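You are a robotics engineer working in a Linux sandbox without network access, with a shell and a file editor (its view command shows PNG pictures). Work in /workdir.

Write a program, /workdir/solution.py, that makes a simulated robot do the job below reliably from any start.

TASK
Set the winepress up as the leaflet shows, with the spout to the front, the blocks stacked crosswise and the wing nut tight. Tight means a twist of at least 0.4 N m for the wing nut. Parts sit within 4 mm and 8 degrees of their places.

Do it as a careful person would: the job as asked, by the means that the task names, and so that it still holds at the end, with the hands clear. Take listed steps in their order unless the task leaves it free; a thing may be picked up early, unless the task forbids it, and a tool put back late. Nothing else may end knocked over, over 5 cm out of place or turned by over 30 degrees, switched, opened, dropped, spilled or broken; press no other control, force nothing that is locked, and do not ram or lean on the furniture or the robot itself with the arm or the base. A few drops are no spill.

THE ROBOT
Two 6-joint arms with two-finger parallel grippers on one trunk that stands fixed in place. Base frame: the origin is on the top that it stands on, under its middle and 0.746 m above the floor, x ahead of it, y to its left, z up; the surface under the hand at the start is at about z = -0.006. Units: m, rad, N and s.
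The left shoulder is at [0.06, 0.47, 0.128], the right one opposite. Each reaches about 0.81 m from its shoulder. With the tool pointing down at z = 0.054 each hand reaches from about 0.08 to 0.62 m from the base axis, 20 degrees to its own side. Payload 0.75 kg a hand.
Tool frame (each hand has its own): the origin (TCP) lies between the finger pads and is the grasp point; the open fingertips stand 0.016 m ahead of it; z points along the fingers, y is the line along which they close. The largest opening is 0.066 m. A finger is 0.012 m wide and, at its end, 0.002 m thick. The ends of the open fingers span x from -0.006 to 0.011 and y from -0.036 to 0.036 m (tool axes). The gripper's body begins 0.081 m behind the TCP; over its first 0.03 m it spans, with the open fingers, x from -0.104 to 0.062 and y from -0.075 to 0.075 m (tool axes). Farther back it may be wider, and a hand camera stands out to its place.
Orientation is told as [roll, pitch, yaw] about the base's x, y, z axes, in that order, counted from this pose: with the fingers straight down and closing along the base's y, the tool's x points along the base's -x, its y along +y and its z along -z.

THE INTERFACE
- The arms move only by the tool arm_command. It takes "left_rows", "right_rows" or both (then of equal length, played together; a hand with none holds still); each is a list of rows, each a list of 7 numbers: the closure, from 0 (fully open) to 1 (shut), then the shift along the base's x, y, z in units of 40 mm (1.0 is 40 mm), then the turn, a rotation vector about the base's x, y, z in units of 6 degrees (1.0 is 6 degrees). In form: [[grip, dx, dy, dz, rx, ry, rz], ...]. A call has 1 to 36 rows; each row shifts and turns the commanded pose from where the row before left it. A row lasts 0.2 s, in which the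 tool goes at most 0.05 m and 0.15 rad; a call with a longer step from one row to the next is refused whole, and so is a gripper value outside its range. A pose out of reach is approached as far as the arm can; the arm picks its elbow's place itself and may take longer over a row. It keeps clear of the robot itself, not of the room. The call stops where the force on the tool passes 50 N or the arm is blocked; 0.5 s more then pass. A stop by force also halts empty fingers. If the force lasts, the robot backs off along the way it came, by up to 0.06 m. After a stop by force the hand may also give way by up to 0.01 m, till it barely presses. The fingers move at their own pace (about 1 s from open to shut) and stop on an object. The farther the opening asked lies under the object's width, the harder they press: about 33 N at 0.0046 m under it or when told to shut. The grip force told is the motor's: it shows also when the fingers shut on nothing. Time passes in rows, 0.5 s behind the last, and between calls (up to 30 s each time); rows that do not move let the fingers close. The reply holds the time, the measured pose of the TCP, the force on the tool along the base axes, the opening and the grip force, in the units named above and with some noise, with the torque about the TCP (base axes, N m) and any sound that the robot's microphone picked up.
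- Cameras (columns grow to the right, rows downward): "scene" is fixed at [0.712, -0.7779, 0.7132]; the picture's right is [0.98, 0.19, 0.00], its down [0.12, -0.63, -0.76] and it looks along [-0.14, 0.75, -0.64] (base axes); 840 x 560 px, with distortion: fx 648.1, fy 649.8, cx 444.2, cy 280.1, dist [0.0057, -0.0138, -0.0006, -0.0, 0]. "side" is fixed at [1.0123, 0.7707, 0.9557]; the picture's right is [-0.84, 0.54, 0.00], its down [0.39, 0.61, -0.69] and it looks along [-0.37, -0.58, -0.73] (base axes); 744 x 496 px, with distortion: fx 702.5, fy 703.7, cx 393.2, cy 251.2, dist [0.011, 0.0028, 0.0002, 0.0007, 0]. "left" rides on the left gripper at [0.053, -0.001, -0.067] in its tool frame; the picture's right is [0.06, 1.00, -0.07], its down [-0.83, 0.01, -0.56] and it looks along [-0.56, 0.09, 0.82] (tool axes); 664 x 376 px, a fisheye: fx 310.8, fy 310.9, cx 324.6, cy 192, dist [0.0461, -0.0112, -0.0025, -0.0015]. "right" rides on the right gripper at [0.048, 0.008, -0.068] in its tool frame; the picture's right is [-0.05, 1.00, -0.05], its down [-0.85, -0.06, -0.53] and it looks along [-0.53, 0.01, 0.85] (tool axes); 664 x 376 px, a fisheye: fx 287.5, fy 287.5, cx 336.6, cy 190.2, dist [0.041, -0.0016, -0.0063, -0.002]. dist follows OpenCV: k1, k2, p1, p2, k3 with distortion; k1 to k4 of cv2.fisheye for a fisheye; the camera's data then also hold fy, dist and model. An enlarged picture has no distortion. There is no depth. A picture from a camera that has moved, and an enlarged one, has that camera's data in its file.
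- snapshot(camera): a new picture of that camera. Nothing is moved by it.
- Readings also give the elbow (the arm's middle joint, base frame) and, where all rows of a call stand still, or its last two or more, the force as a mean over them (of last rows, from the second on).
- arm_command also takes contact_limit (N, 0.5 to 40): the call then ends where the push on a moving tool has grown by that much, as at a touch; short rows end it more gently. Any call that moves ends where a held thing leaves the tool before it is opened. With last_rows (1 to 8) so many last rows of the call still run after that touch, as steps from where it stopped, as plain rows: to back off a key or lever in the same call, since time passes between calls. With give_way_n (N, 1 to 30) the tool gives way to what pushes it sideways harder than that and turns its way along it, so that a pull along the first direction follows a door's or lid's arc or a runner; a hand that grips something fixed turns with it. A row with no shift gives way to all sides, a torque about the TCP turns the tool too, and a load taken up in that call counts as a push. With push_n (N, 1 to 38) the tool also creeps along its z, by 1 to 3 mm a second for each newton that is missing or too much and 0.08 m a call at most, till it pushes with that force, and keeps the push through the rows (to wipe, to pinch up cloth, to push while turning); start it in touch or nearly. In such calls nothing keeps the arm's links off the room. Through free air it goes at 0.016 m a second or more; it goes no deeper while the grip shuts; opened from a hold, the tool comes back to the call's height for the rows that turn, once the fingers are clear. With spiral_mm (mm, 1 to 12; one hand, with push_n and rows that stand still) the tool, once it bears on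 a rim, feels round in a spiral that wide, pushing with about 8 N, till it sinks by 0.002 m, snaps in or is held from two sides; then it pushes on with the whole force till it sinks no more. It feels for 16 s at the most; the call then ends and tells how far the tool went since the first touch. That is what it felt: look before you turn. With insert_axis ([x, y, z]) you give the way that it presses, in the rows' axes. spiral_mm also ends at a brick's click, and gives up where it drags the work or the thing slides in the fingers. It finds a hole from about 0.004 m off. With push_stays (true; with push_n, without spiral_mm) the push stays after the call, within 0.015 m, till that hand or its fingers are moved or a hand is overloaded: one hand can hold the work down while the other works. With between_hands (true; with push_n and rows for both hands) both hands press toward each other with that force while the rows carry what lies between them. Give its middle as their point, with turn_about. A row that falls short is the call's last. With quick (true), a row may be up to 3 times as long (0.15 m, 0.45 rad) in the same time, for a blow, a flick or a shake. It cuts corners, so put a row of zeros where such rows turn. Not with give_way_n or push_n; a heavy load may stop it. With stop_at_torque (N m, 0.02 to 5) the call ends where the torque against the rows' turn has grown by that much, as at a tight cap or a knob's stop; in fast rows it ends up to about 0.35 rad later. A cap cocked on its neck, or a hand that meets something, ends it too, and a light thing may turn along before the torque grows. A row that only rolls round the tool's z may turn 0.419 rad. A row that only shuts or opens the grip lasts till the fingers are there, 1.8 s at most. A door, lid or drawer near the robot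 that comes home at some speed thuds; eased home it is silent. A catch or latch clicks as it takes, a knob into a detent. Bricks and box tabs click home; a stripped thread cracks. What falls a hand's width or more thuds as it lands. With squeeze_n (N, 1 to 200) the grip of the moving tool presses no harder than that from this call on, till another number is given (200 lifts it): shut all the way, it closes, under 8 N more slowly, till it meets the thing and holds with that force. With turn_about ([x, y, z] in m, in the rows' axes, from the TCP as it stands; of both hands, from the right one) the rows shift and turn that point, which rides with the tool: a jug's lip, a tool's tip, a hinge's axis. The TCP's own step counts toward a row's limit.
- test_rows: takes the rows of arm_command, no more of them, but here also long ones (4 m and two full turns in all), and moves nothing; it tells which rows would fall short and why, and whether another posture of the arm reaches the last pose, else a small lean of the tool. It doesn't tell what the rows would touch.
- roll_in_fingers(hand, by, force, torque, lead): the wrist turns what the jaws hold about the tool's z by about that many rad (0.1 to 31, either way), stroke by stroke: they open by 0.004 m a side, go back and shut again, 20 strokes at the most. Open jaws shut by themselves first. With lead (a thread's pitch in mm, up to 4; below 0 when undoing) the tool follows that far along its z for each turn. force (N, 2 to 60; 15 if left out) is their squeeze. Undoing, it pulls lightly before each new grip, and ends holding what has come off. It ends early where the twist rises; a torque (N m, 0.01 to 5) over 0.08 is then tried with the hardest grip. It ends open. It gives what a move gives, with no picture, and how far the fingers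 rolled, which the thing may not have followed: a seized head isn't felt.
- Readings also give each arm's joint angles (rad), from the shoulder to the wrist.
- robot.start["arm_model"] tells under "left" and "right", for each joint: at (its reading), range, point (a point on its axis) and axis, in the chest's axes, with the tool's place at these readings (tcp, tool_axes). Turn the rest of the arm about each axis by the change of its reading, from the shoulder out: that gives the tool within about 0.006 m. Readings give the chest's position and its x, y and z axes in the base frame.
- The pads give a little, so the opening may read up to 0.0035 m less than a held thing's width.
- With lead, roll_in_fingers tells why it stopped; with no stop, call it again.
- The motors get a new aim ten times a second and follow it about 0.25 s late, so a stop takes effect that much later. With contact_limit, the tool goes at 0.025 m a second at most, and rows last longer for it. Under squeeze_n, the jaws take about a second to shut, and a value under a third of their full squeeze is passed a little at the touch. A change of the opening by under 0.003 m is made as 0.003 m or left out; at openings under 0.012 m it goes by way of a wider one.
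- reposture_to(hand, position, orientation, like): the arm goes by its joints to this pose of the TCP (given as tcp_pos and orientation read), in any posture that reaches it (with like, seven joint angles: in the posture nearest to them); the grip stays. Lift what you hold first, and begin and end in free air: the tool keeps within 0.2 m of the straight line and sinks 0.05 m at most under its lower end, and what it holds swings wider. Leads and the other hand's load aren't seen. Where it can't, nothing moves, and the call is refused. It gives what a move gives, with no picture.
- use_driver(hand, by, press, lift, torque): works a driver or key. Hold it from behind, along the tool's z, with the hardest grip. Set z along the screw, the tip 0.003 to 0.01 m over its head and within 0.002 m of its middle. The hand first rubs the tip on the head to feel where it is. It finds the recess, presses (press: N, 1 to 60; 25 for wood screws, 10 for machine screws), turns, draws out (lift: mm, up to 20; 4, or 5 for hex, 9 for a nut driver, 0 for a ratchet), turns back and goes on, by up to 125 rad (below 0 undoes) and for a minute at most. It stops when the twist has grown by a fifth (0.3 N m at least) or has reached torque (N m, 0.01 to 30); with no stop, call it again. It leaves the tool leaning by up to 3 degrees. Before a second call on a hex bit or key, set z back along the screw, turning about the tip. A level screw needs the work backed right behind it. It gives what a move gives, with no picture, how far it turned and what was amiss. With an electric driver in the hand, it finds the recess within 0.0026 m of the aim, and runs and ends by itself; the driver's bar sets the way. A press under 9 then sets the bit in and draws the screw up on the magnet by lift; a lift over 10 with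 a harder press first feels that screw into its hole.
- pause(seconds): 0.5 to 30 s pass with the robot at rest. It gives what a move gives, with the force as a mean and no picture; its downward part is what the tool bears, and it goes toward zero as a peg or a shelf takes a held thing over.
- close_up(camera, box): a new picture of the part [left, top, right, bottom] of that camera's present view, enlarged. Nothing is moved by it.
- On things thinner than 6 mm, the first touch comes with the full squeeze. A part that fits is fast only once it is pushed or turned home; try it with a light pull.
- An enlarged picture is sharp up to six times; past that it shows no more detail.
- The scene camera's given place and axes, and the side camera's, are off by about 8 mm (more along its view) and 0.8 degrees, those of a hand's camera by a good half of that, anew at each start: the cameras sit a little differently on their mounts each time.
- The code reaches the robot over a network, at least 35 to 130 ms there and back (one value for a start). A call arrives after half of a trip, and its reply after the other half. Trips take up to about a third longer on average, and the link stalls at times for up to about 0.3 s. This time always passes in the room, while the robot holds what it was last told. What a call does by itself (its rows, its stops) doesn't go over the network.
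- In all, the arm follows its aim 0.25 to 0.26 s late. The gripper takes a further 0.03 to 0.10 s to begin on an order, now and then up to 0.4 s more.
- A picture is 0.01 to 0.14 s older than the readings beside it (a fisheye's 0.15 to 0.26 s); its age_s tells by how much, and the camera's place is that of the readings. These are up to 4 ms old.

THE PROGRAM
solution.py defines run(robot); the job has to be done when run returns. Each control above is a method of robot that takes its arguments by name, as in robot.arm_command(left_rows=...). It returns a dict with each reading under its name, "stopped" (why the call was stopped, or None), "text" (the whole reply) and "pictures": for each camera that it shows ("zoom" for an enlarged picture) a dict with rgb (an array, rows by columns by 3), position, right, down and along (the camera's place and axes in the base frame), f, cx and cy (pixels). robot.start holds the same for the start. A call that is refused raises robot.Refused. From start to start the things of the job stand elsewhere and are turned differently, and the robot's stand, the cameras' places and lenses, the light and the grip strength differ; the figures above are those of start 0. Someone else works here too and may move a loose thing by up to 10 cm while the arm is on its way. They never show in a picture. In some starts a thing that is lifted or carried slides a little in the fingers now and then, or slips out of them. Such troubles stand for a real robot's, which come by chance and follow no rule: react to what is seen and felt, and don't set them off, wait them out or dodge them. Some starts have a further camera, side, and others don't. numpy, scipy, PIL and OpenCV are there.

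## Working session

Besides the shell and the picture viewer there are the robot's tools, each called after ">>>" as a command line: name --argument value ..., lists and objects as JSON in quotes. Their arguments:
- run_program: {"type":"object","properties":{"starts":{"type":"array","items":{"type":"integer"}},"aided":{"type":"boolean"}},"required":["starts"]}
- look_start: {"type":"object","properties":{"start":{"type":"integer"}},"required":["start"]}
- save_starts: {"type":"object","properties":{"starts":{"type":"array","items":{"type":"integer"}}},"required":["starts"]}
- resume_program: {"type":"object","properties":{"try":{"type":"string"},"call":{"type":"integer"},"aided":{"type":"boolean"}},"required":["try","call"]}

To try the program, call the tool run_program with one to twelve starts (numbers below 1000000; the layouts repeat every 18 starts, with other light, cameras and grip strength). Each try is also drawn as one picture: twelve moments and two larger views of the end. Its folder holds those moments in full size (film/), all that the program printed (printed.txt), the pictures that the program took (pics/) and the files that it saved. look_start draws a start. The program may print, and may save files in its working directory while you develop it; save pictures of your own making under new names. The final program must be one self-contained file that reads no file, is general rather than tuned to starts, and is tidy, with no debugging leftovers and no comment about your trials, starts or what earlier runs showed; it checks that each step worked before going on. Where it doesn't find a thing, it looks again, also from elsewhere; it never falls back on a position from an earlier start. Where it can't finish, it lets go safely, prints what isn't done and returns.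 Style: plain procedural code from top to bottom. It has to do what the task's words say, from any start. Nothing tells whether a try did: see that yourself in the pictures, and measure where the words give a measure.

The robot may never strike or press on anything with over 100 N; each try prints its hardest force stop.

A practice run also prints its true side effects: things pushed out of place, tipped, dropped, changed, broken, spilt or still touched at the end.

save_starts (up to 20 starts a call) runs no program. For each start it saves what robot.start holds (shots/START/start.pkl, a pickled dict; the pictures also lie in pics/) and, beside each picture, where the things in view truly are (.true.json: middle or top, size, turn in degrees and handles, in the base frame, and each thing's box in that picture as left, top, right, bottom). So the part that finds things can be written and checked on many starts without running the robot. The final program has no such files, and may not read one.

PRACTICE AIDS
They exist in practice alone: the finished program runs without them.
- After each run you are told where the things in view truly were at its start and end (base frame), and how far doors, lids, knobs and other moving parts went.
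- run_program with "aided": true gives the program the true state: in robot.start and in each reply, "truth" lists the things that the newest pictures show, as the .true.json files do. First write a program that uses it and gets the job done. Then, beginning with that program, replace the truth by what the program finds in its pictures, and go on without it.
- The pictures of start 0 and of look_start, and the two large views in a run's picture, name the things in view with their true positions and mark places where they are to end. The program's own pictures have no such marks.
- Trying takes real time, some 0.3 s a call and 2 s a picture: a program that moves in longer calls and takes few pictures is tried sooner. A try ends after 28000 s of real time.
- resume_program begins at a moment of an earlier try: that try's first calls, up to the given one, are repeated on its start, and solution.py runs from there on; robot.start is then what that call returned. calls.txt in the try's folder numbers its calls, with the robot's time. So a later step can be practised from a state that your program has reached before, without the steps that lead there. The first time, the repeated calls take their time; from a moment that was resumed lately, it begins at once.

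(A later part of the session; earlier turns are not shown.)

View /workdir/runs/049_start1819/film.png

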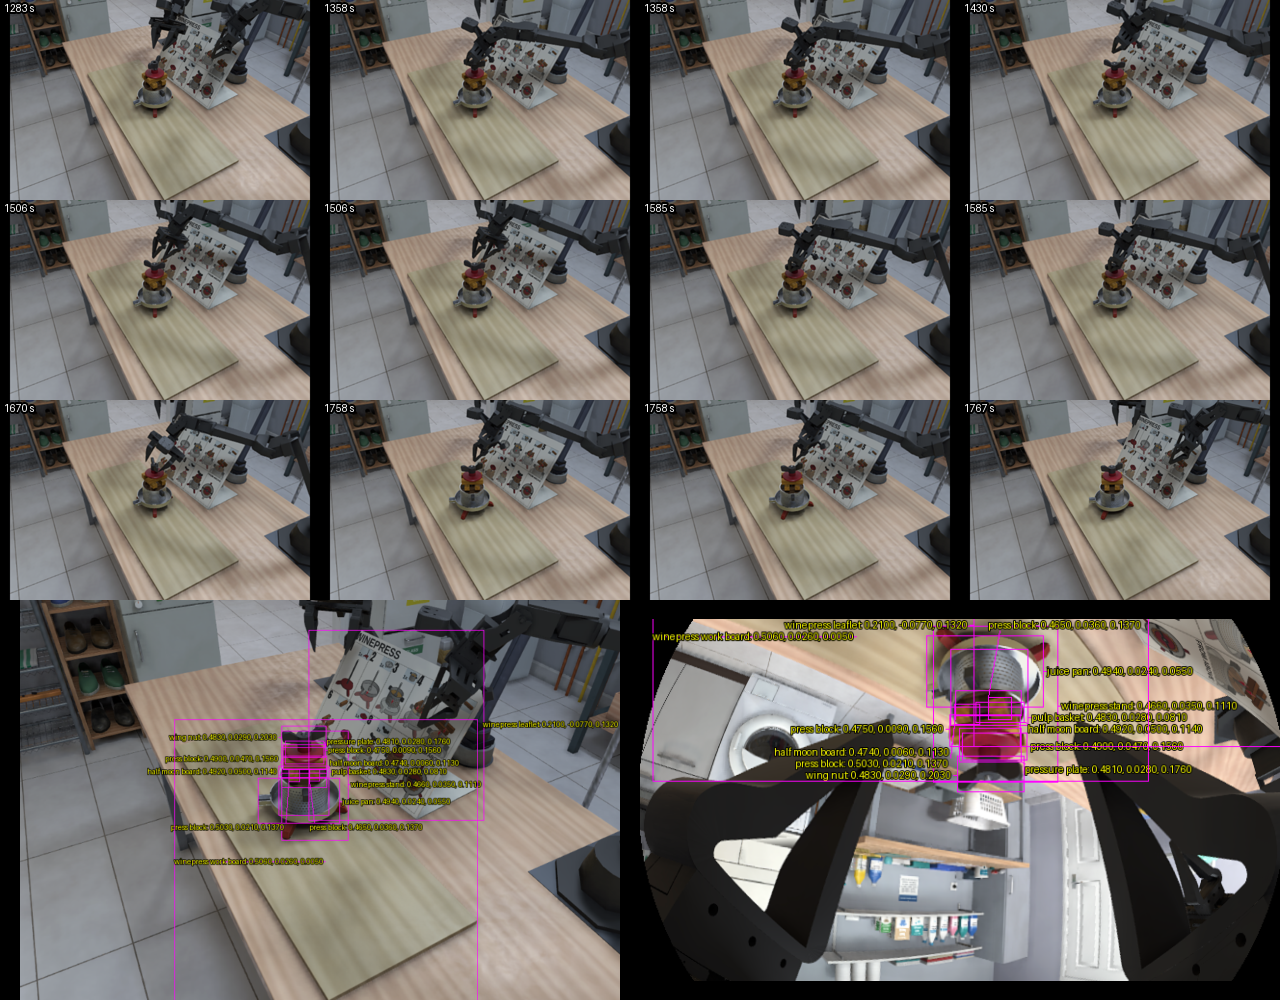

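```bash
cd /workdir && for d in runs/047_* runs/046_* runs/039_*; do echo $d $(grep SLID $d/log.txt | sed 's/.*reach//' | cut -c1-18); grep WIND $d/log.txt | tail -4 | sed 's/pa(.*pl/pl/' | cut -d' ' -f4- ; done
```

```text
runs/047_start1804 [0.581, 0.661] [(
left 1 2 7 5 -0 -1 2 2 3 1 4 6 5 4 0 gap 0.7 yaw -139 [(0.205, 41.0, 0)] [([0.445, 0.054], 82.0, 0)] pl(1,-0 y-12) nu(1,-0 y-41)
left -0 1 6 2 -1 3 -3 2 5 14 1 2 5 0 gap 0.0 yaw 49 [(0.204, -132.0, 0)] [([0.445, 0.054], 82.0, 0)] pl(1,1 y-12) nu(1,-0 y146)
left -10 -8 -3 2 0 3 17 28 0 gap -0.4 yaw -47 [(0.204, 133.0, 0)] [([0.445, 0.054], 82.0, 0)] pl(2,1 y-12) nu(1,-0 y51)
left 8 32 44 44 57 63 68 73 79 81 1 gap -0.5 yaw -90 [(0.204, 89.0, 0)] [([0.449, 0.056], 79.0, 0)] pl(1,1 y-13) nu(0,0 y10)
runs/047_start1819 [0.609, 0.631] [(
left 78 30 15 15 9 13 18 31 35 45 -5 1 gap -0.5 yaw -172 [(0.203, 7.0, 0)] [([0.484, 0.032], 70.0, 0)] pl(-1,-0 y-114) nu(0,-0 y-63)
left 47 0 gap -0.5 yaw -176 [(0.203, 4.0, 0)] [([0.484, 0.032], 70.0, 0)] pl(-1,-0 y-114) nu(0,-0 y-66)
left 5 27 37 27 49 1 gap -0.5 yaw 166 [(0.203, -14.0, 0)] [([0.49, 0.039], 63.0, 0)] pl(-1,-0 y-115) nu(0,0 y-77)
left -5 38 32 37 1 gap -0.5 yaw 154 [(0.203, -26.0, 0)] [([0.495, 0.048], 54.0, 0)] pl(-1,-0 y-116) nu(-0,-1 y-80)
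runs/047_start1848 [0.629, 0.618] [(
right -2 -3 6 23 0 gap -0.4 yaw -88 [(0.202, -88.0, 0)] [([0.486, -0.013], -106.0, 0)] pl(-1,-2 y-142) nu(0,-0 y18)
right 6 12 14 24 18 22 24 11 1 gap -0.5 yaw -121 [(0.202, -121.0, 0)] [([0.484, -0.011], -109.0, 0)] pl(-1,-1 y-142) nu(-0,0 y-12)
right -9 64 0 gap -0.6 yaw -129 [(0.202, -129.0, 0)] [([0.484, -0.011], -109.0, 0)] pl(-1,-1 y-142) nu(-0,0 y-20)
right -11 -3 56 71 66 74 68 1 gap -0.6 yaw -152 [(0.202, -152.0, 0)] [([0.477, -0.011], -118.0, 0)] pl(-1,-1 y-143) nu(-0,-0 y-34)
runs/047_start65 [0.58, 0.624] [([
left -3 -2 3 -4 -1 -1 -1 -1 -5 1 -2 2 2 -4 0 gap 0.7 yaw -143 [(0.205, 37.0, 0)] [([0.418, 0.038], 75.0, 0)] pl(-1,-1 y-138) nu(-0,0 y-38)
left -1 3 -4 -2 1 -2 -1 2 -3 -2 2 -6 3 0 gap -0.2 yaw 42 [(0.204, -138.0, 0)] [([0.418, 0.038], 75.0, 0)] pl(-1,-1 y-138) nu(-0,0 y147)
left -0 4 -3 9 10 23 0 gap -0.4 yaw -29 [(0.204, 151.0, 0)] [([0.418, 0.038], 75.0, 0)] pl(-1,-1 y-138) nu(-0,0 y76)
left -2 18 31 36 42 53 62 69 79 92 1 gap -0.5 yaw -72 [(0.204, 108.0, 0)] [([0.419, 0.038], 75.0, 0)] pl(-0,1 y-141) nu(-0,0 y33)
runs/047_start68 [0.582, 0.635] [(
left 5 1 6 -4 -5 -2 -3 -6 0 7 4 -3 -2 0 gap 0.6 yaw -127 [(0.2, -127.0, 0)] [([0.454, 0.054], -29.0, 0)] pl(0,-1 y-96) nu(1,0 y-98)
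left 3 1 2 1 0 0 -3 1 1 0 4 3 3 1 0 gap -0.3 yaw 43 [(0.199, 43.0, 0)] [([0.455, 0.054], -29.0, 0)] pl(-1,-2 y-96) nu(-0,-0 y72)
left 4 6 -2 8 4 14 31 0 gap -0.6 yaw -39 [(0.199, -39.0, 0)] [([0.455, 0.054], -29.0, 0)] pl(-1,-2 y-97) nu(-0,-0 y-10)
left -7 26 27 37 38 49 55 62 72 65 64 1 gap -0.5 yaw -84 [(0.199, -85.0, 0)] [([0.46, 0.055], -35.0, 0)] pl(0,0 y-98) nu(-0,1 y-50)
runs/047_start73 [0.609, 0.637] [(
left -3 6 2 3 -2 -5 1 -7 -6 3 -4 3 3 0 gap 0.9 yaw -135 [(0.204, 45.0, 0)] [([0.449, 0.016], 95.0, 0)] pl(0,-1 y-169) nu(-1,-0 y-50)
left -4 -3 3 1 -3 4 -6 -7 -7 -6 -5 4 -1 0 gap 0.1 yaw 49 [(0.203, -131.0, 0)] [([0.449, 0.016], 95.0, 0)] pl(0,-1 y-169) nu(-1,-0 y134)
left -1 -1 4 -1 2 -4 -4 4 1 16 56 0 gap -0.5 yaw -86 [(0.203, 94.0, 0)] [([0.449, 0.016], 95.0, 0)] pl(0,-1 y-169) nu(-1,-0 y-1)
left 29 54 64 58 86 1 gap -0.5 yaw -105 [(0.203, 75.0, 0)] [([0.449, 0.016], 95.0, 0)] pl(0,-1 y-169) nu(-1,-0 y-20)
runs/046_start1803 [0.587, 0.581] [(
right 3 2 1 3 0 -7 -1 -4 -1 -6 3 6 0 0 gap 0.7 yaw -31 [(0.208, 149.0, 0)] [([0.406, 0.015], -1.0, 0)] pl(1,1 y142) nu(0,0 y150)
right 1 4 -2 -4 -3 2 -2 2 -4 5 -2 -0 1 3 0 gap -0.2 yaw 138 [(0.207, -42.0, 0)] [([0.406, 0.015], -1.0, 0)] pl(1,1 y142) nu(0,0 y-41)
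right -1 3 13 18 32 0 gap -0.5 yaw 81 [(0.207, -99.0, 0)] [([0.406, 0.015], -1.0, 0)] pl(1,1 y142) nu(0,0 y-98)
right -6 28 35 62 60 85 1 gap -0.6 yaw 60 [(0.207, -120.0, 0)] [([0.404, 0.017], -4.0, 0)] pl(1,0 y142) nu(-1,-0 y-116)
runs/046_start1804 [0.581, 0.662] [(
left 4 2 6 -0 4 2 -3 -1 3 -2 16 2 -9 7 0 gap 0.7 yaw -136 [(0.205, 44.0, 0)] [([0.454, 0.058], 81.0, 0)] pl(1,-0 y-178) nu(-0,0 y-37)
left 0 -2 9 -3 -1 2 2 -0 -3 1 1 2 9 0 gap -0.1 yaw 49 [(0.204, -131.0, 0)] [([0.454, 0.058], 81.0, 0)] pl(1,-0 y-178) nu(-0,0 y148)
left -0 2 -3 -0 6 21 0 gap -0.4 yaw -20 [(0.204, 160.0, 0)] [([0.454, 0.058], 81.0, 0)] pl(1,-0 y-178) nu(-0,0 y79)
left -9 16 15 22 36 55 49 83 1 gap -0.5 yaw -51 [(0.204, 129.0, 0)] [([0.456, 0.06], 79.0, 0)] pl(1,-1 y-177) nu(-0,0 y50)
runs/046_start1805
left -5 1 0 6 0 1 5 -1 -1 0 1 2 6 0 gap 0.9 yaw 40 [(0.208, -141.0, 0)] [([0.438, 0.008], 91.0, 0)] pl(-1,1 y-39) nu(-0,1 y128)
left -6 -2 -4 -2 -5 -5 1 -9 -3 -1 -3 6 1 0 gap 0.0 yaw -137 [(0.207, 42.0, 0)] [([0.438, 0.008], 91.0, 0)] pl(-1,1 y-39) nu(-0,1 y-49)
left 2 -4 1 1 3 -4 -0 17 20 61 0 gap -0.5 yaw 102 [(0.207, -78.0, 0)] [([0.44, 0.01], 89.0, 0)] pl(-2,-1 y-39) nu(0,-0 y-167)
left 20 40 64 82 1 gap -0.5 yaw 90 [(0.207, -90.0, 0)] [([0.443, 0.012], 87.0, 0)] pl(-1,-1 y-39) nu(-0,-1 y-177)
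runs/046_start1819 [0.611, 0.631] [(
left 0 5 2 3 3 8 12 0 gap 2.6 yaw -130 [(0.206, 49.0, 0)] [([0.464, 0.024], 86.0, 0)] pl(0,-1 y-139) nu(0,-0 y-37)
left 5 10 6 11 -0 0 -7 -2 7 3 9 9 32 0 gap 1.7 yaw 57 [(0.205, -123.0, 0)] [([0.465, 0.025], 85.0, 0)] pl(-0,-1 y-139) nu(-0,-0 y152)
left 15 -9 1 -0 3 -2 -6 -7 3 -0 -3 1 gap 1.6 yaw 1 [(0.205, -179.0, 0)] [([0.465, 0.025], 85.0, 0)] pl(-0,-1 y-139) nu(-0,-0 y96)
left 4 -2 3 5 -2 2 6 1 15 39 0 gap 1.0 yaw -128 [(0.204, 52.0, 0)] [([0.465, 0.025], 85.0, 0)] pl(-0,-1 y-139) nu(-0,-0 y-33)
runs/046_start1848 [0.63, 0.617] [([
right 2 9 1 5 -0 -3 4 2 -1 6 4 -3 5 0 gap 0.8 yaw 138 [(0.204, 138.0, 0)] [([0.487, -0.015], -107.0, 0)] pl(-0,-2 y158) nu(0,-0 y-115)
right 4 3 7 4 0 5 3 5 -5 6 5 2 6 0 gap -0.0 yaw -40 [(0.203, -41.0, 0)] [([0.486, -0.015], -107.0, 0)] pl(-0,-1 y158) nu(0,1 y66)
right -3 10 1 -2 8 3 -2 13 32 0 gap -0.5 yaw -147 [(0.202, -147.0, 0)] [([0.485, -0.014], -107.0, 0)] pl(0,-0 y158) nu(0,1 y-40)
right 3 41 51 53 61 85 1 gap -0.6 yaw -169 [(0.202, -169.0, 0)] [([0.485, -0.014], -107.0, 0)] pl(0,-0 y157) nu(0,1 y-62)
runs/046_start1923 [0.582, 0.672] [(
left 0 -0 -1 2 2 -4 -0 1 4 -3 4 5 3 0 gap 0.6 yaw 52 [(0.21, -128.0, 0)] [([0.462, 0.06], 93.0, 0)] pl(0,-0 y-176) nu(0,1 y139)
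left 1 3 -1 1 5 2 2 7 2 -1 -1 2 -1 -1 0 gap -0.3 yaw -139 [(0.209, 41.0, 0)] [([0.462, 0.06], 93.0, 0)] pl(0,-0 y-176) nu(0,1 y-52)
left 3 0 9 7 22 0 gap -0.5 yaw 164 [(0.209, -16.0, 0)] [([0.462, 0.06], 93.0, 0)] pl(0,-0 y-176) nu(0,1 y-109)
left -9 21 26 36 43 53 67 76 95 1 gap -0.5 yaw 126 [(0.209, -53.0, 0)] [([0.462, 0.06], 93.0, 0)] pl(0,-0 y-179) nu(0,-0 y-146)
runs/039_start60 [0.578, 0.647] [(
left -3 10 7 5 6 3 0 -5 -5 -3 -2 1 -0 -2 0 gap 1.2 yaw 44 [(0.213, -137.0, 0)] [([0.434, 0.039], 104.0, 0)] pl(0,-1 y62) nu(0,0 y119)
left 1 9 9 6 -6 5 1 -6 -8 5 -4 -1 1 0 gap 0.3 yaw -131 [(0.212, 49.0, 0)] [([0.434, 0.039], 104.0, 0)] pl(0,-1 y62) nu(0,0 y-55)
left 3 5 10 2 1 -1 -6 -3 6 3 -3 3 12 41 0 gap -0.6 yaw 43 [(0.211, -137.0, 0)] [([0.434, 0.039], 104.0, 0)] pl(0,-2 y62) nu(0,0 y119)
left 26 22 31 33 43 44 44 60 55 80 1 gap -0.5 yaw -4 [(0.211, 176.0, 0)] [([0.42, 0.047], 96.0, 0)] pl(-1,-2 y60) nu(0,-0 y80)
runs/039_start62 [0.581, 0.615] [(
left 1 -1 -0 -1 1 1 -2 1 2 2 5 7 0 gap 1.0 yaw -142 [(0.207, 37.0, 0)] [([0.415, 0.021], 98.0, 0)] pl(-1,1 y169) nu(0,0 y-61)
left -7 4 5 0 3 2 -3 4 -3 3 12 -1 5 0 gap 0.2 yaw 44 [(0.206, -136.0, 0)] [([0.415, 0.021], 98.0, 0)] pl(-1,1 y169) nu(0,0 y126)
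left 0 14 -2 5 3 -6 -1 -1 -4 12 20 0 gap -0.4 yaw -95 [(0.205, 86.0, 0)] [([0.415, 0.021], 98.0, 0)] pl(-1,1 y169) nu(0,0 y-12)
left 27 36 32 44 46 52 61 82 1 gap -0.5 yaw -129 [(0.205, 51.0, 0)] [([0.415, 0.022], 98.0, 0)] pl(-2,1 y169) nu(-1,1 y-47)
runs/039_start64 [0.575, 0.68] [([
left -0 3 1 3 2 -2 7 1 -2 4 3 4 5 4 0 gap 1.3 yaw 46 [(0.211, -135.0, 0)] [([0.463, 0.07], 91.0, 0)] pl(1,-1 y97) nu(1,-0 y134)
left -2 -5 3 6 4 -2 2 3 4 2 7 6 2 0 gap 0.4 yaw -128 [(0.21, 52.0, 0)] [([0.463, 0.07], 91.0, 0)] pl(1,-1 y97) nu(1,-0 y-39)
left 4 7 4 0 -2 0 3 -0 0 7 -0 3 14 31 0 gap -0.5 yaw 46 [(0.209, -135.0, 0)] [([0.464, 0.071], 91.0, 0)] pl(1,-1 y97) nu(-0,-0 y134)
left 30 25 28 39 49 35 45 55 58 1 gap -0.4 yaw 4 [(0.209, -177.0, 0)] [([0.454, 0.08], 83.0, 0)] pl(0,-0 y94) nu(0,-0 y100)
runs/039_start65 [0.578, 0.623] [(
left -2 1 3 1 -2 -0 -4 -1 -4 2 2 -1 3 -3 0 gap 0.5 yaw -142 [(0.205, 39.0, 0)] [([0.416, 0.038], 75.0, 0)] pl(-0,0 y-124) nu(-0,0 y-36)
left -1 -2 6 1 -2 -3 2 -2 4 -1 -1 4 0 0 gap -0.2 yaw 45 [(0.204, -135.0, 0)] [([0.416, 0.038], 75.0, 0)] pl(-0,0 y-124) nu(-0,0 y150)
left -1 4 5 15 29 0 gap -0.4 yaw -11 [(0.204, 169.0, 0)] [([0.416, 0.038], 75.0, 0)] pl(-0,0 y-124) nu(-0,0 y94)
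left 5 22 36 40 54 76 72 101 1 gap -0.4 yaw -44 [(0.204, 136.0, 0)] [([0.417, 0.039], 74.0, 0)] pl(-1,1 y-123) nu(0,0 y62)
runs/039_start68 [0.582, 0.634] [(
left -9 4 3 1 1 -0 2 1 0 2 0 1 -0 3 0 gap 0.6 yaw -131 [(0.2, -132.0, 0)] [([0.449, 0.053], -22.0, 0)] pl(0,-1 y-84) nu(0,1 y-110)
left 2 5 -0 2 -1 -5 -1 3 -6 3 1 4 -4 6 0 gap -0.2 yaw 40 [(0.199, 40.0, 0)] [([0.45, 0.054], -22.0, 0)] pl(-0,-2 y-84) nu(-0,-0 y62)
left -1 3 -2 -0 2 13 20 33 0 gap -0.7 yaw -55 [(0.199, -55.0, 0)] [([0.45, 0.054], -22.0, 0)] pl(0,-1 y-84) nu(-0,-0 y-33)
left -1 34 45 44 61 24 48 60 71 36 1 gap -0.7 yaw -98 [(0.199, -98.0, 0)] [([0.46, 0.058], -31.0, 0)] pl(1,-1 y-86) nu(1,-0 y-67)
runs/039_start71 [0.582, 0.634] [(
left 1 4 4 -5 0 -0 -2 -2 -3 -1 0 -2 4 0 gap 0.8 yaw 44 [(0.212, 44.0, 0)] [([0.463, 0.031], -95.0, 0)] pl(-0,-1 y100) nu(-0,-0 y139)
left -2 3 3 -5 4 -3 -4 -0 -1 0 -0 -1 3 0 gap -0.0 yaw -129 [(0.211, -129.0, 0)] [([0.463, 0.031], -95.0, 0)] pl(-0,-1 y100) nu(-0,-0 y-34)
left -6 4 0 1 -6 0 7 22 0 gap -0.5 yaw 135 [(0.21, 135.0, 0)] [([0.463, 0.031], -95.0, 0)] pl(-0,-1 y100) nu(-0,-0 y-130)
left -6 22 32 36 41 48 57 62 60 73 82 1 gap -0.5 yaw 91 [(0.21, 91.0, 0)] [([0.469, 0.03], -100.0, 0)] pl(-0,-1 y99) nu(-1,-0 y-169)
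```

```bash
cd /workdir; sed -n 14,45p src/b_shapes.py
```

```text
    pieces = [loft(low, high) for low, high in zip(sections, sections[1:])]
    return shape(*[(edges[edges[:, 0, 2] > -26], faces) for edges, faces in pieces], size=(3, 3, 3))


LEGS = np.array([90, 210, 330])
LEG = [(50, 15.6), (83.5, 1.3), (96.4, 1.3), (96.4, 3.3), (89.2, 15.8), (56, 31.3)]
WING = [(14, 4.7), (42.3, 12.8), (44.4, 16.8), (44.4, 30.1), (40.5, 33.5), (29.9, 33.5), (14, 20.6)]
SHAPES = {
    "stand": shape(lathe([(0, 25), (59.3, 25), (59.3, 33.3), (5.8, 33.3), (5.8, 210), (3.5, 214.2), (0, 214.2)]),
                   *[fin(LEG, 17, degrees) for degrees in LEGS]),
    "pan": shape(lathe([(72.4, 4), (72.4, 1.8), (75.1, 1.8), (77.8, 23.9), (75.2, 23.9)], gap=0.122),
                 lathe([(6.8, 1.8), (73.4, 1.8), (73.4, 4), (11.9, 4), (11.9, 24), (9.7, 28.2), (6.8, 28.2)]),
                 box(-11.6, -9.1, -103.5, -76, 1.8, 16), box(9.1, 11.6, -103.5, -76, 1.8, 16), box(-9.1, 9.1, -103.5, -74, 1.8, 4)),
    "basket": shape(lathe([(13.2, 0), (51.6, 0), (53.2, 74.9), (49.7, 74.9), (49.7, 57), (13.2, 57)]),
                    box(52, 74.7, -6.1, 6.1, 54.8, 73.2), box(-74.7, -52, -6.1, 6.1, 54.8, 73.2)),
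    "moon": half_moon(),
    "block": shape(box(-43.6, 43.6, -9.7, 9.7, 0.4, 19.5)),
    "plate": shape(lathe([(6.7, 0), (39.8, 0), (39.8, 4.5), (37.9, 6.9), (14, 6.9), (14, 22.8), (6.7, 22.8)])),
    "nut": shape(lathe([(5.9, 0.5), (14.7, 0.5), (14.7, 22.2), (5.9, 22.2)]), fin(WING, 9.3, 0), fin(WING, 9.3, 180)),
    "board": shape(box(-405, 405, -154, 154, -11.5, 0), size=(1, 2, 3), grain=0.01),
    "leaflet": shape(fin([(-96.5, 3.5), (-95.3, 2.8), (54.3, 263.3), (53.1, 264)], 420.5, 90), size=(3, 3, 3), grain=0.005),
    "finger-": finger(-1),
    "finger+": finger(1),
}
MOONS = ("moon 1", "moon 2")
BLOCKS = ("block 1", "block 2", "block 3", "block 4")
LOOSE_FITS = MOONS + BLOCKS
PARTS = ("pan", "basket", *LOOSE_FITS, "plate", "nut")
THINGS = ("board", "leaflet", "stand", *PARTS)
MASS = {"pan": 0.14, "basket": 0.6, "moon": 0.04, "block": 0.02, "plate": 0.2, "nut": 0.1, "stand": 0.0}
SPINDLE_TOP = 0.2145
BOARD_SIZE = np.array([0.81, 0.308])
```

```bash
cd /workdir && sed -n 1,45p dev/hooks.py | cut -c1-260; cat dev/trace.py; grep -n -A12 "^def jacobian" src/*.py | cut -d- -f3-; grep -n "^HAND_LENGTH\|HAND_LENGTH =" src/*.py
```

```text
import pickle,time,traceback,os
LOGF=open('log.txt','w'); COUNT=[0]; CALLS=[0]; TRUTH=[None]; T0=time.time()
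np.set_printoptions(precision=1,suppress=True,linewidth=220)
def log(*a): print(f"c{CALLS[0]} t{state['reply']['time']:.0f}",*a,file=LOGF,flush=True)
def mm(d): return np.r_[d[:3]*1e3,d[3:]/DEG]
def dump(name,**more):
    s={k:v for k,v in state.items() if k not in('robot','lenses','reply','views')}; s['reply']={k:v for k,v in state['reply'].items() if k not in('pictures','truth')}
    pickle.dump(dict(state=s,truth=TRUTH[0],**more),open(name+'.pkl','wb'))
ROWS=open('rows.pkl','wb')
class Spy:
    def __init__(s,r): s.r=r; s.start=r.start; s.Refused=r.Refused; TRUTH[0]=r.start.get('truth')
    def __getattr__(s,n):
        def call(**kw):
            r=getattr(s.r,n)(**kw); CALLS[0]+=1
            if n in('snapshot','close_up'): TRUTH[0]=r.get('truth')
            for k in r:
                if 'sound' in k or 'heard' in k: log('SOUND',r[k])
            if n=='arm_command': pickle.dump((CALLS[0],kw,{k:v for k,v in r.items() if k not in('pictures','truth','text')},{h:held(h) for h in HANDS}),ROWS); ROWS.flush()
            if r['stopped']: log('STOPPED',r['stopped'])
            return r
        return call
def wrap(name,after=None,before=None):
    f=globals()[name]
    def g(*a,**k):
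        if before: before(*a,**k)
        r=f(*a,**k)
        if after: after(r,*a,**k)
        return r
    globals()[name]=g
def _pic(v,*a,**k):
    if v: n=f"p{CALLS[0]:04d}"; cv2.imwrite(n+'.png',v['rgb'][...,::-1]); dump(n,view={k:x for k,x in v.items() if k not in('rgb','reply','across','down','directions')})
wrap('picture',_pic)
def versus(name):
    if not TRUTH[0] or not any(t['name']=='winepress stand' for t in TRUTH[0]): return ''
    T=true_poses(TRUTH[0],S0[0])[0]; c=[k for k in T if kind(k)==kind(name)]
    if not c: return ''
    rel=inverse(place('stand'))@place(name); back=inverse(T['stand'][0]); mid=np.array([v[1] for v in TRUE.values() if v[0]==kind(name)][0])*S0[0]/1e3
    k=min(c,key=lambda k:norm(apply(back@T[k][0],mid)-apply(rel,mid))); t=back@T[k][0]
    return f"| {name} true {apply(t,mid)*1e3-t[:3,:3]@mid*1e3} y{heading(t)/DEG:.0f} t{T[k][1]} err {(apply(rel,mid)-apply(t,mid))*1e3} y{wrapped(heading(rel)-heading(t),np.pi)/DEG:.0f} t{np.arccos(min(rel[2,2],1))/DEG:.0f}"
FOCUS=['stand']; S0=[1]
wrap('learn',lambda m,v,*a:log('  look',v['camera'],' '.join(f"{k.replace('finger','f').replace(' ','')[:6]}:{x*100:.0f}" for k,x in m.items()),versus(FOCUS[0]) if len(known(['stand',FOCUS[0]]))==2 else ''))
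wrap('glide',lambda r,h,p,*a:log('  glide',h,mm(difference(tool(h),p))))
wrap('travel',lambda r,h,p:log('  travel',h,mm(difference(tool(h),p))))
wrap('open_to',lambda r,h,o:o==0 and log('  shut',h,reading(h,'finger_gap')))
def _pick(n,h,g): FOCUS[0]=n; log('PICK',n,h,'at',place(n)[:3,3]*1e3,'grip',apply(g,PAD)*1e3,'tilt %.0f'%(np.arccos(-g[2,2])/DEG),'wall %.0f'%(time.time()-T0))
# true places of the stack in each picture, printed where they change
exec(open('/workdir/dev/off.py').read())
d='runs/'+sys.argv[1]; c0,c1=int(sys.argv[2]),int(sys.argv[3])
restore(d[5:],'end'); s=scale(); last=None
for f in sorted(glob.glob(d+'/p[01]*.pkl')):
    c=int(f[-8:-4])
    if c0<=c<=c1:
        D=pickle.load(open(f,'rb'))
        if not D['truth'] or not any(t['name']=='winepress stand' for t in D['truth']): continue
        T=true_poses(D['truth'],s)[0]
        S=inverse(T['stand'][0])
        o=' '.join(f"{k[:2]}({(S@p)[0,3]*1e3:.0f},{(S@p)[1,3]*1e3:.0f},{(S@p)[2,3]*1e3:.0f} y{heading(S@p)/DEG:.0f})" for k,(p,t) in sorted(T.items(),key=lambda a:(round((S@a[1][0])[2,3],2),(S@a[1][0])[:2,3].sum())) if k not in('stand','board') and norm((S@p)[:2,3])<.06)
        o='st %s %.0f '%((T['stand'][0][:2,3]*1e3).round(),heading(T['stand'][0])/DEG)+o
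        if o!=last: print(c,D['view']['camera'],o)
        last=o
src/b_shapes.py:84:def jacobian(hand, joints):
    tool = links(hand, joints)[2]
    return np.stack([difference(moved, tool) for moved in links(hand, joints + 1e-6 * np.eye(6))[2]], 1) / 1e-6


def pointing(azimuth, tilt):
    """The tool's turn with the fingers tilted from straight down toward an azimuth and closing level."""
    return about(Z, azimuth) @ about(Y, -np.asarray(tilt)) @ FINGERS_DOWN


def bearing(hand, place):
    return np.arctan2(place[1] - SHOULDER[hand][1], place[0] - SHOULDER[hand][0])

src/b_shapes.py:55:UPPER_ARM, FOREARM, HAND_LENGTH = np.array([0.05955, 0, 0.3]), 0.3, 0.19974
```

```bash
cd /workdir && export OMP_NUM_THREADS=1 OPENBLAS_NUM_THREADS=1 && cat > tmp/t47.py <<'E'
exec(open('/workdir/dev/off.py').read())
out={}
for d in sorted(glob.glob('runs/03[89]_*')+glob.glob('runs/04[3679]_*')):
    try: restore(d[5:],'end')
    except Exception as e: print(d,e); continue
    W=[l.split() for l in open(d+'/log.txt') if ' WIND ' in l]
    if not W: continue
    hand=W[0][3]; c0=int(W[max(0,len(W)-4)][0][1:]); c1=int(W[-1][0][1:])
    R={c:(kw,r) for c,kw,r,_ in rows(d[5:])}; L=[]
    for c in range(c0,c1):
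        if c in R and os.path.exists(f'{d}/p{c+1:04d}.pkl') and f'{hand}_rows' in R[c][0]:
            T={}
            for cc in (c+1,c+2):
                if os.path.exists(f'{d}/p{cc:04d}.pkl'):
                    D=pickle.load(open(f'{d}/p{cc:04d}.pkl','rb')); T.update({t['name']:t for t in D['truth'] or []})
                    if cc==c+1: D1=D
            if 'wing nut' not in T or 'winepress stand' not in T: continue
            state.update(D1['state']); later=motor_torques(hand); state['reply']=R[c][1]
            rel=difference(tool(hand),place('nut'))[:3]
            if rel[2]>.045: continue
            L.append(dict(c=c,q=read_joints(hand),tau=motor_torques(hand),later=later,tool=tool(hand),nut=place('nut'),J=jacobian(hand,read_joints(hand)),bounds=torque_bounds(hand,read_joints(hand)),yaw=T['wing nut']['yaw']-T['winepress stand']['yaw'],st=T['winepress stand']['yaw'],pos=T['wing nut']['centre'],hand=hand,aim=state['aim'][hand]))
    out[d[5:]]=L
pickle.dump(out,open('tmp/wind.pkl','wb'))
for k,L in out.items():
    print(k)
    for i,e in enumerate(L):
        if k in('049_start1819','047_start65','047_start73','039_start68'): print('  ',e['c'],'tilt %.0f'%(np.arccos(-e['tool'][2,2])/DEG),'q',e['q'],'tau',e['tau'],'rel',((e['tool']-e['nut'])[:3,3]*1e3).round(),e['yaw']%360,e['st'])
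E
python3 tmp/t47.py
```

```text
038_start61
038_start63
038_start66
038_start67
038_start69
038_start70
039_start60
039_start62
039_start64
039_start65
039_start68
   798 tilt 24 q [-0.88  0.56  0.89  0.13  1.36 -2.01] tau [ 0.5   1.82 -1.03 -0.12 -0.32  0.07] rel [ 0.  1. 22.] 327.0 -22.0
   801 tilt 24 q [-0.86  0.56  0.89  0.1   1.36 -1.93] tau [ 0.89 -4.79  0.78 -0.11 -0.15  0.42] rel [ 0.  1. 22.] 323.0 -22.0
   804 tilt 24 q [-0.85  0.55  0.91  0.07  1.33 -1.81] tau [ 1.23 -5.73  0.47 -0.13 -0.44  0.53] rel [ 1.  1. 22.] 317.0 -22.0
   807 tilt 23 q [-0.84  0.54  0.91  0.02  1.33 -1.71] tau [ 1.12  1.43 -0.97 -0.09  0.53  0.52] rel [ 0.  1. 22.] 314.0 -23.0
   810 tilt 22 q [-0.82  0.55  0.89 -0.03  1.35 -1.61] tau [ 0.97  2.65 -1.19  0.06  0.74  0.69] rel [ 0.  1. 22.] 309.0 -23.0
   813 tilt 23 q [-0.8   0.55  0.89 -0.06  1.34 -1.48] tau [ 0.3  -3.03 -0.52 -0.1  -0.29  0.32] rel [ 5.  3. 23.] 308.0 -27.0
   816 tilt 23 q [-0.79  0.56  0.88 -0.11  1.35 -1.41] tau [ 1.05 -4.58 -2.27 -0.18  0.28  0.56] rel [ 0. -1. 24.] 304.0 -27.0
   819 tilt 24 q [-0.78  0.54  0.91 -0.15  1.32 -1.3 ] tau [ 1.18 -4.25  0.88 -0.15 -0.3   0.68] rel [ 0. -0. 24.] 299.0 -27.0
   822 tilt 24 q [-0.76  0.56  0.89 -0.19  1.35 -1.21] tau [ 1.04  2.35 -1.39  0.02  0.63  0.79] rel [ 1. -0. 24.] 295.0 -27.0
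   825 tilt 25 q [-0.74  0.55  0.89 -0.23  1.34 -1.07] tau [ 0.04 -2.72  0.11 -0.12  0.41  0.44] rel [ 4.  2. 25.] 293.0 -31.0
039_start71
043_start72
043_start73
043_start90
046_start1803
046_start1804
046_start1805
046_start1819
046_start1848
046_start1923
047_start1804
047_start1819
047_start1848
047_start65
   1068 tilt 23 q [-0.91  0.55  0.86  0.13  1.36  0.65] tau [ 0.22  2.03 -1.34 -0.05  0.41  0.06] rel [-1. -3. 26.] 76.0 75.0
   1071 tilt 22 q [-0.9   0.55  0.86  0.09  1.36  0.75] tau [ 0.72 -4.24 -0.7  -0.16 -0.1   0.26] rel [-1. -3. 26.] 73.0 75.0
   1074 tilt 22 q [-0.89  0.54  0.88  0.06  1.34  0.85] tau [ 1.2  -3.96  0.72 -0.11 -0.63  0.39] rel [-2. -3. 26.] 68.0 75.0
   1077 tilt 21 q [-0.88  0.54  0.87  0.03  1.35  0.95] tau [ 1.11  2.49 -0.55 -0.21  0.34  0.44] rel [-2. -3. 25.] 63.0 75.0
   1080 tilt 21 q [-0.86  0.54  0.87 -0.02  1.35  1.04] tau [ 1.   -3.68  0.84 -0.18  0.1   0.5 ] rel [-2. -3. 25.] 59.0 75.0
   1083 tilt 21 q [-0.85  0.53  0.9  -0.05  1.33  1.14] tau [ 1.26 -3.42  0.82 -0.15 -0.75  0.61] rel [-2. -2. 25.] 54.0 75.0
   1086 tilt 21 q [-0.84  0.53  0.9  -0.09  1.33  1.24] tau [ 0.98  1.75  0.82 -0.14  0.21  0.7 ] rel [-3. -2. 26.] 49.0 75.0
   1089 tilt 21 q [-0.82  0.54  0.87 -0.13  1.35  1.35] tau [ 0.95  2.64 -1.36 -0.13  0.73  0.77] rel [-2. -2. 26.] 44.0 75.0
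   1092 tilt 22 q [-0.81  0.53  0.89 -0.17  1.34  1.44] tau [ 1.14 -3.83  0.31 -0.26 -0.75  0.87] rel [-3. -2. 27.] 39.0 75.0
   1095 tilt 22 q [-0.79  0.53  0.89 -0.21  1.34  1.55] tau [ 1.52  3.09 -0.78 -0.41 -0.03  1.  ] rel [-3. -2. 27.] 34.0 75.0
047_start68
047_start73
   1102 tilt 32 q [-0.93  0.58  0.87  0.3   1.19 -1.57] tau [ 0.65  2.49 -1.62  0.07  0.45  0.37] rel [-1. -1. 25.] 358.0 95.0
   1105 tilt 32 q [-0.92  0.57  0.88  0.25  1.17 -1.47] tau [ 1.58 -3.36  0.58  0.16 -0.15  0.62] rel [-0. -1. 25.] 354.0 95.0
   1108 tilt 31 q [-0.9   0.56  0.89  0.19  1.16 -1.35] tau [ 1.12 -4.21  0.88  0.23 -0.35  0.72] rel [-0. -1. 26.] 350.0 95.0
   1111 tilt 31 q [-0.88  0.55  0.91  0.13  1.13 -1.23] tau [ 1.56 -5.3   0.72  0.08 -0.6   0.66] rel [-1. -1. 26.] 344.0 95.0
   1114 tilt 30 q [-0.87  0.56  0.89  0.07  1.16 -1.14] tau [ 1.35  3.12 -0.25  0.41  0.55  0.94] rel [-1. -1. 26.] 341.0 95.0
049_start1819
   1000 tilt 30 q [-0.87  0.56  0.89  0.07  1.16 -0.96] tau [ 0.92  1.7  -1.53  0.12 -0.25  0.27] rel [-1.  0. 26.] 329.0 95.0
   1003 tilt 30 q [-0.85  0.57  0.88  0.01  1.16 -0.84] tau [ 1.11  2.33  0.09 -0.02 -0.24  0.26] rel [-0. -0. 26.] 324.0 95.0
   1006 tilt 30 q [-0.83  0.57  0.87 -0.04  1.18 -0.74] tau [ 1.11  3.32 -1.18  0.33  0.37  0.46] rel [-0. -0. 26.] 320.0 95.0
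   1009 tilt 31 q [-0.81  0.56  0.89 -0.11  1.15 -0.6 ] tau [ 0.39 -3.56  0.84 -0.07 -0.41  0.15] rel [ 4.  2. 27.] 317.0 91.0
   1012 tilt 31 q [-0.79  0.58  0.87 -0.16  1.18 -0.51] tau [ 0.18  3.15 -1.55  0.08  0.32  0.23] rel [-1. -0. 27.] 314.0 91.0
   1015 tilt 32 q [-0.77  0.58  0.87 -0.22  1.18 -0.39] tau [-0.45  3.03  1.52 -0.21 -0.24  0.26] rel [ 1.  1. 27.] 310.0 90.0
   1018 tilt 34 q [-0.75  0.57  0.89 -0.29  1.16 -0.27] tau [-0.9  -3.64  0.96 -0.22 -0.31  0.29] rel [ 2.  1. 27.] 307.0 88.0
   1031 tilt 33 q [-0.91  0.58  0.86  0.26  1.16 -0.54] tau [ 1.4  -2.64  1.21 -0.19 -0.17  0.31] rel [ 1. -1. 28.] 304.0 88.0
   1034 tilt 32 q [-0.89  0.58  0.87  0.19  1.15 -0.42] tau [ 0.86 -4.92 -0.15 -0.21 -0.59  0.37] rel [ 1. -2. 27.] 300.0 88.0
   1037 tilt 32 q [-0.87  0.57  0.89  0.14  1.13 -0.31] tau [ 0.84 -4.    1.17 -0.29 -0.62  0.37] rel [ 0. -2. 27.] 294.0 88.0
   1040 tilt 32 q [-0.85  0.56  0.89  0.07  1.13 -0.2 ] tau [ 1.23  2.86 -0.15 -0.22  0.15  0.48] rel [-0. -2. 26.] 291.0 87.0
   1043 tilt 31 q [-0.84  0.57  0.87  0.01  1.16 -0.07] tau [ 1.12  2.62 -1.51 -0.35  0.29  0.51] rel [-0. -2. 27.] 287.0 86.0
   1046 tilt 31 q [-0.81  0.57  0.88 -0.05  1.14  0.04] tau [ 0.08  3.81  1.6  -0.28  0.18  0.53] rel [ 5. -1. 27.] 286.0 82.0
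   1049 tilt 32 q [-0.79  0.57  0.89 -0.11  1.12  0.14] tau [-0.16 -4.87  0.39  0.03 -0.35  0.71] rel [ 2. -3. 27.] 285.0 79.0
   1062 tilt 32 q [-0.88  0.59  0.87  0.2   1.15  0.13] tau [ 1.27 -3.62  1.35 -0.4   0.28  0.42] rel [-1. -2. 23.] 284.0 76.0
   1065 tilt 32 q [-0.86  0.57  0.9   0.13  1.12  0.25] tau [ 0.44 -3.18  0.83 -0.22  0.38  0.41] rel [ 1. -2. 23.] 284.0 72.0
   1068 tilt 31 q [-0.84  0.57  0.89  0.07  1.14  0.38] tau [ 0.15  2.36 -1.45 -0.5   0.68  0.37] rel [ 0. -3. 23.] 282.0 68.0
```

```bash
cd /workdir && export OMP_NUM_THREADS=1 OPENBLAS_NUM_THREADS=1 && cat > tmp/t48.py <<'E'
import pickle,numpy as np,cv2
np.set_printoptions(precision=2,suppress=True,linewidth=220)
D=pickle.load(open('/workdir/tmp/wind.pkl','rb'))
def est(e,prev):
    dq=e['q']-prev['q']; b=e['bounds']; mv=np.abs(dq)>.004
    fr=np.where(mv,np.where(dq>0,b[1],b[0]),b.mean(0)); sig=np.where(mv,[.3,1.2,.8,.07,.2,.05],(b[1]-b[0])/2+[.3,1.2,.8,.07,.2,.05])
    A=np.vstack([e['J'].T/sig[:,None],np.diag(1/np.array([3,3,8,.5,.5,5]))]); y=np.r_[((e['tau'])-fr)/sig,np.zeros(6)]
    w=np.linalg.lstsq(A,y,rcond=None)[0]; C=np.linalg.inv(A.T@A)
    return w,np.sqrt(C[5,5])
tiles=[]
for k,L in D.items():
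    P=[]
    for a,b in zip(L,L[1:]):
        if b['c']-a['c']<=3:
            w,s=est(b,a); P.append((b['yaw'],-w[5],b['tau'][5]-.08,b['st'],b['q'][5],s,*w[:5]))
    if not P: continue
    P=np.array(P); x=-((P[:,0]-P[-1,0]+60)%180-60)
    im=np.full((200,260,3),255,np.uint8)
    for t in (0,.4,.8,1.2): cv2.line(im,(0,int(180-t*130)),(260,int(180-t*130)),(200,200,200))
    for t in range(-60,1,20): cv2.line(im,(int(245+t*3.2),0),(int(245+t*3.2),200),(220,220,220))
    for i in range(len(P)):
        cv2.circle(im,(int(245+x[i]*3.2),int(180-P[i,1]*130)),3,(0,0,255),-1); cv2.circle(im,(int(245+x[i]*3.2),int(180-P[i,2]*130)),3,(255,0,0),1)
        if i and P[i,3]!=P[i-1,3]: cv2.putText(im,'%d'%abs(P[i,3]-P[i-1,3]),(int(242+x[i]*3.2),196),0,.35,(0,120,0))
    cv2.putText(im,k.replace('start','')+' q6 %.1f s%.2f'%(P[-1,4],P[:,5].mean()),(3,12),0,.42,(0,0,0)); im[:,-1]=0; im[-1]=0; tiles.append(im)
while len(tiles)%6: tiles.append(np.full((200,260,3),255,np.uint8))
cv2.imwrite('/workdir/tmp/o.png',np.vstack([np.hstack(tiles[i:i+6]) for i in range(0,len(tiles),6)]))
E
python3 tmp/t48.py
```

```text
(no output)
```

View /workdir/tmp/o.png

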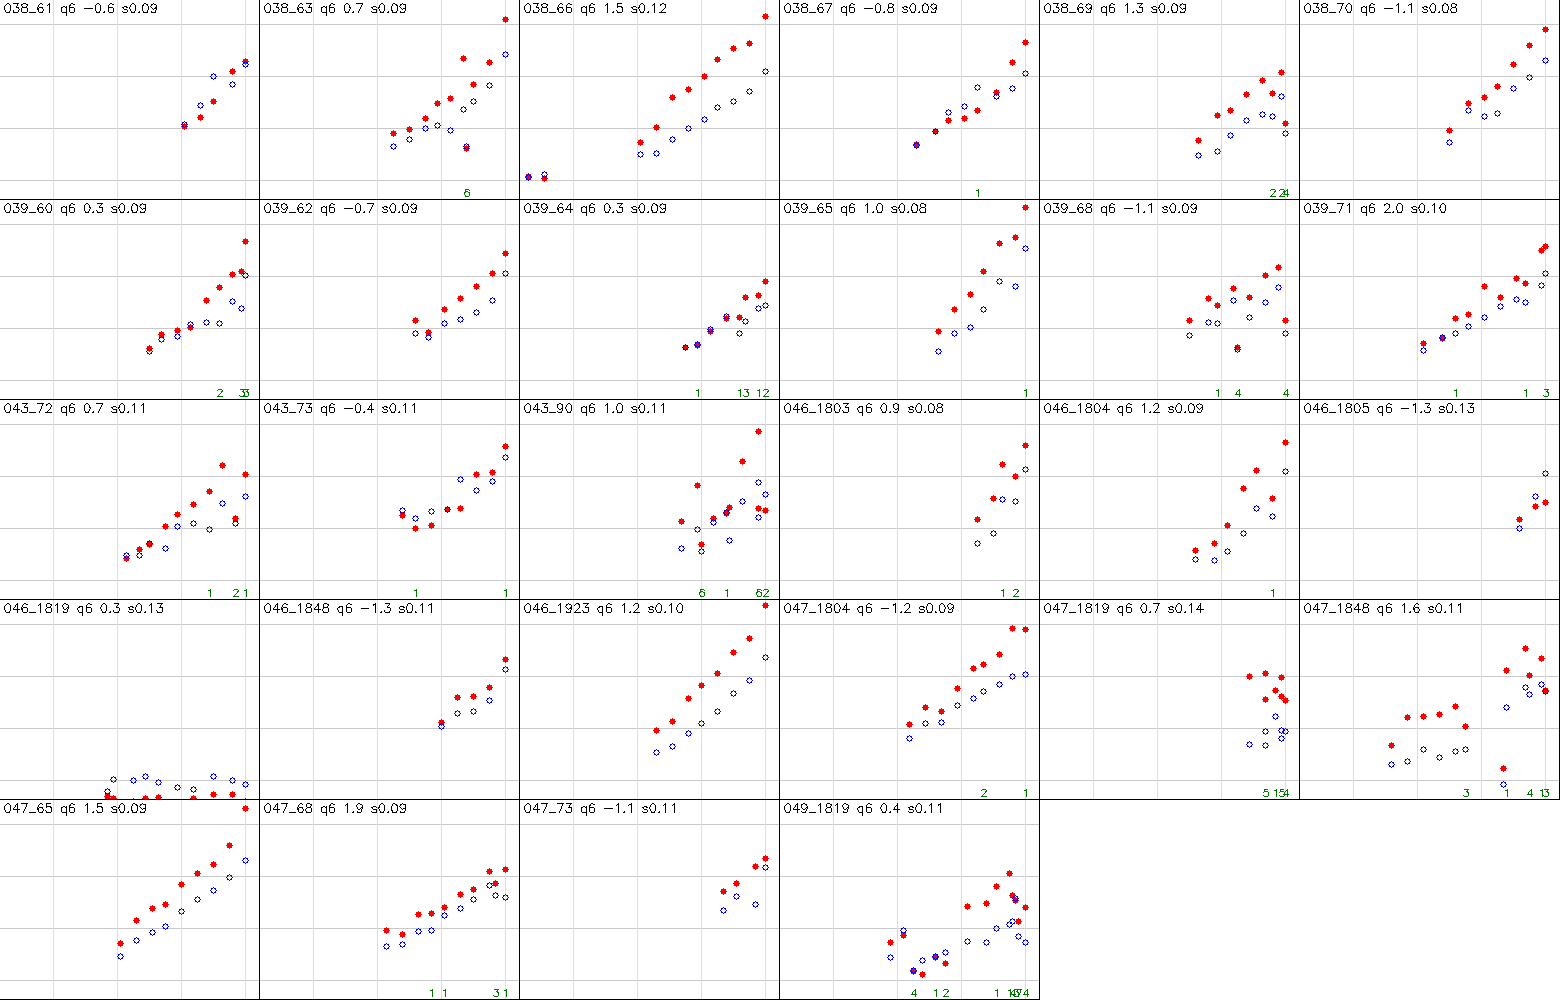

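```bash
cd /workdir && export OMP_NUM_THREADS=1 OPENBLAS_NUM_THREADS=1 && sed -e 's/^tiles=\[\]/_est=est\ndef est(e,p):\n    l=e["tau"]-np.clip(e["tau"],*e["bounds"]); return np.linalg.solve(e["J"].T,l),0\ntiles=[]/' tmp/t48.py > tmp/t49.py && python3 tmp/t49.py && cat > tmp/t50.py <<'E'
exec(open('/workdir/dev/off.py').read())
d='049_start1819'; restore(d,'end'); hand='left'
def twist(hand):
    torques, joints = motor_torques(hand), read_joints(hand)
    return -np.linalg.solve(jacobian(hand, joints).T, torques - np.clip(torques, *torque_bounds(hand, joints)))[5]
o=[]
for c,kw,r,_ in rows(d):
    if c>888 and 'left_rows' in kw:
        state['reply']=r
        if tool(hand)[2,3]-place('nut')[2,3]<.04: o.append('%.0f/%.0f'%(twist(hand)*100,motor_torques(hand)[5]*100-8))
        elif o: print(*o); o=[]
E
python3 tmp/t50.py
```

```text
4/-7 0/-13 5/-10 7/-6 17/5 8/-8 9/-5 16/-6 8/-6 10/-10 12/-9 8/-1 5/-6
18/-4 0/-8 0/-4 4/-0 10/-2 -0/-9 -1/-0 5/-2 -5/-4 5/-9 7/-5 -18/3 2/-13
-8/-4 -4/-7 6/-11 6/-7 3/-1 -8/-2 -7/-5 14/-5 -4/-2 9/7 0/-5 -2/-3 12/2 3/-11 -6/-11 8/-13
2/-13 0/-14 0/-5 -4/-7 0/-12 0/-2 6/-1 12/-4 9/0 15/2 19/-8 19/-3 12/-1 55/-3 19/-8 4/-6
4/-10 -10/-6 -9/-6 7/-4 5/-7 14/-8 8/-2 9/-4 5/-2 2/-4 10/-3 14/-1 -3/-2 2/-16
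2/-3 -4/-7 -11/-9 13/-3 22/1 30/9 33/19 36/18 52/38 8/7 34/15 47/18 23/21 -4/-4
2/-8 -2/2 -6/-9 52/23 74/29 65/29 72/40 85/43 79/45 76/63 0/-4
5/-8 0/-3 64/10 78/34 51/33 59/29 -4/-7
```

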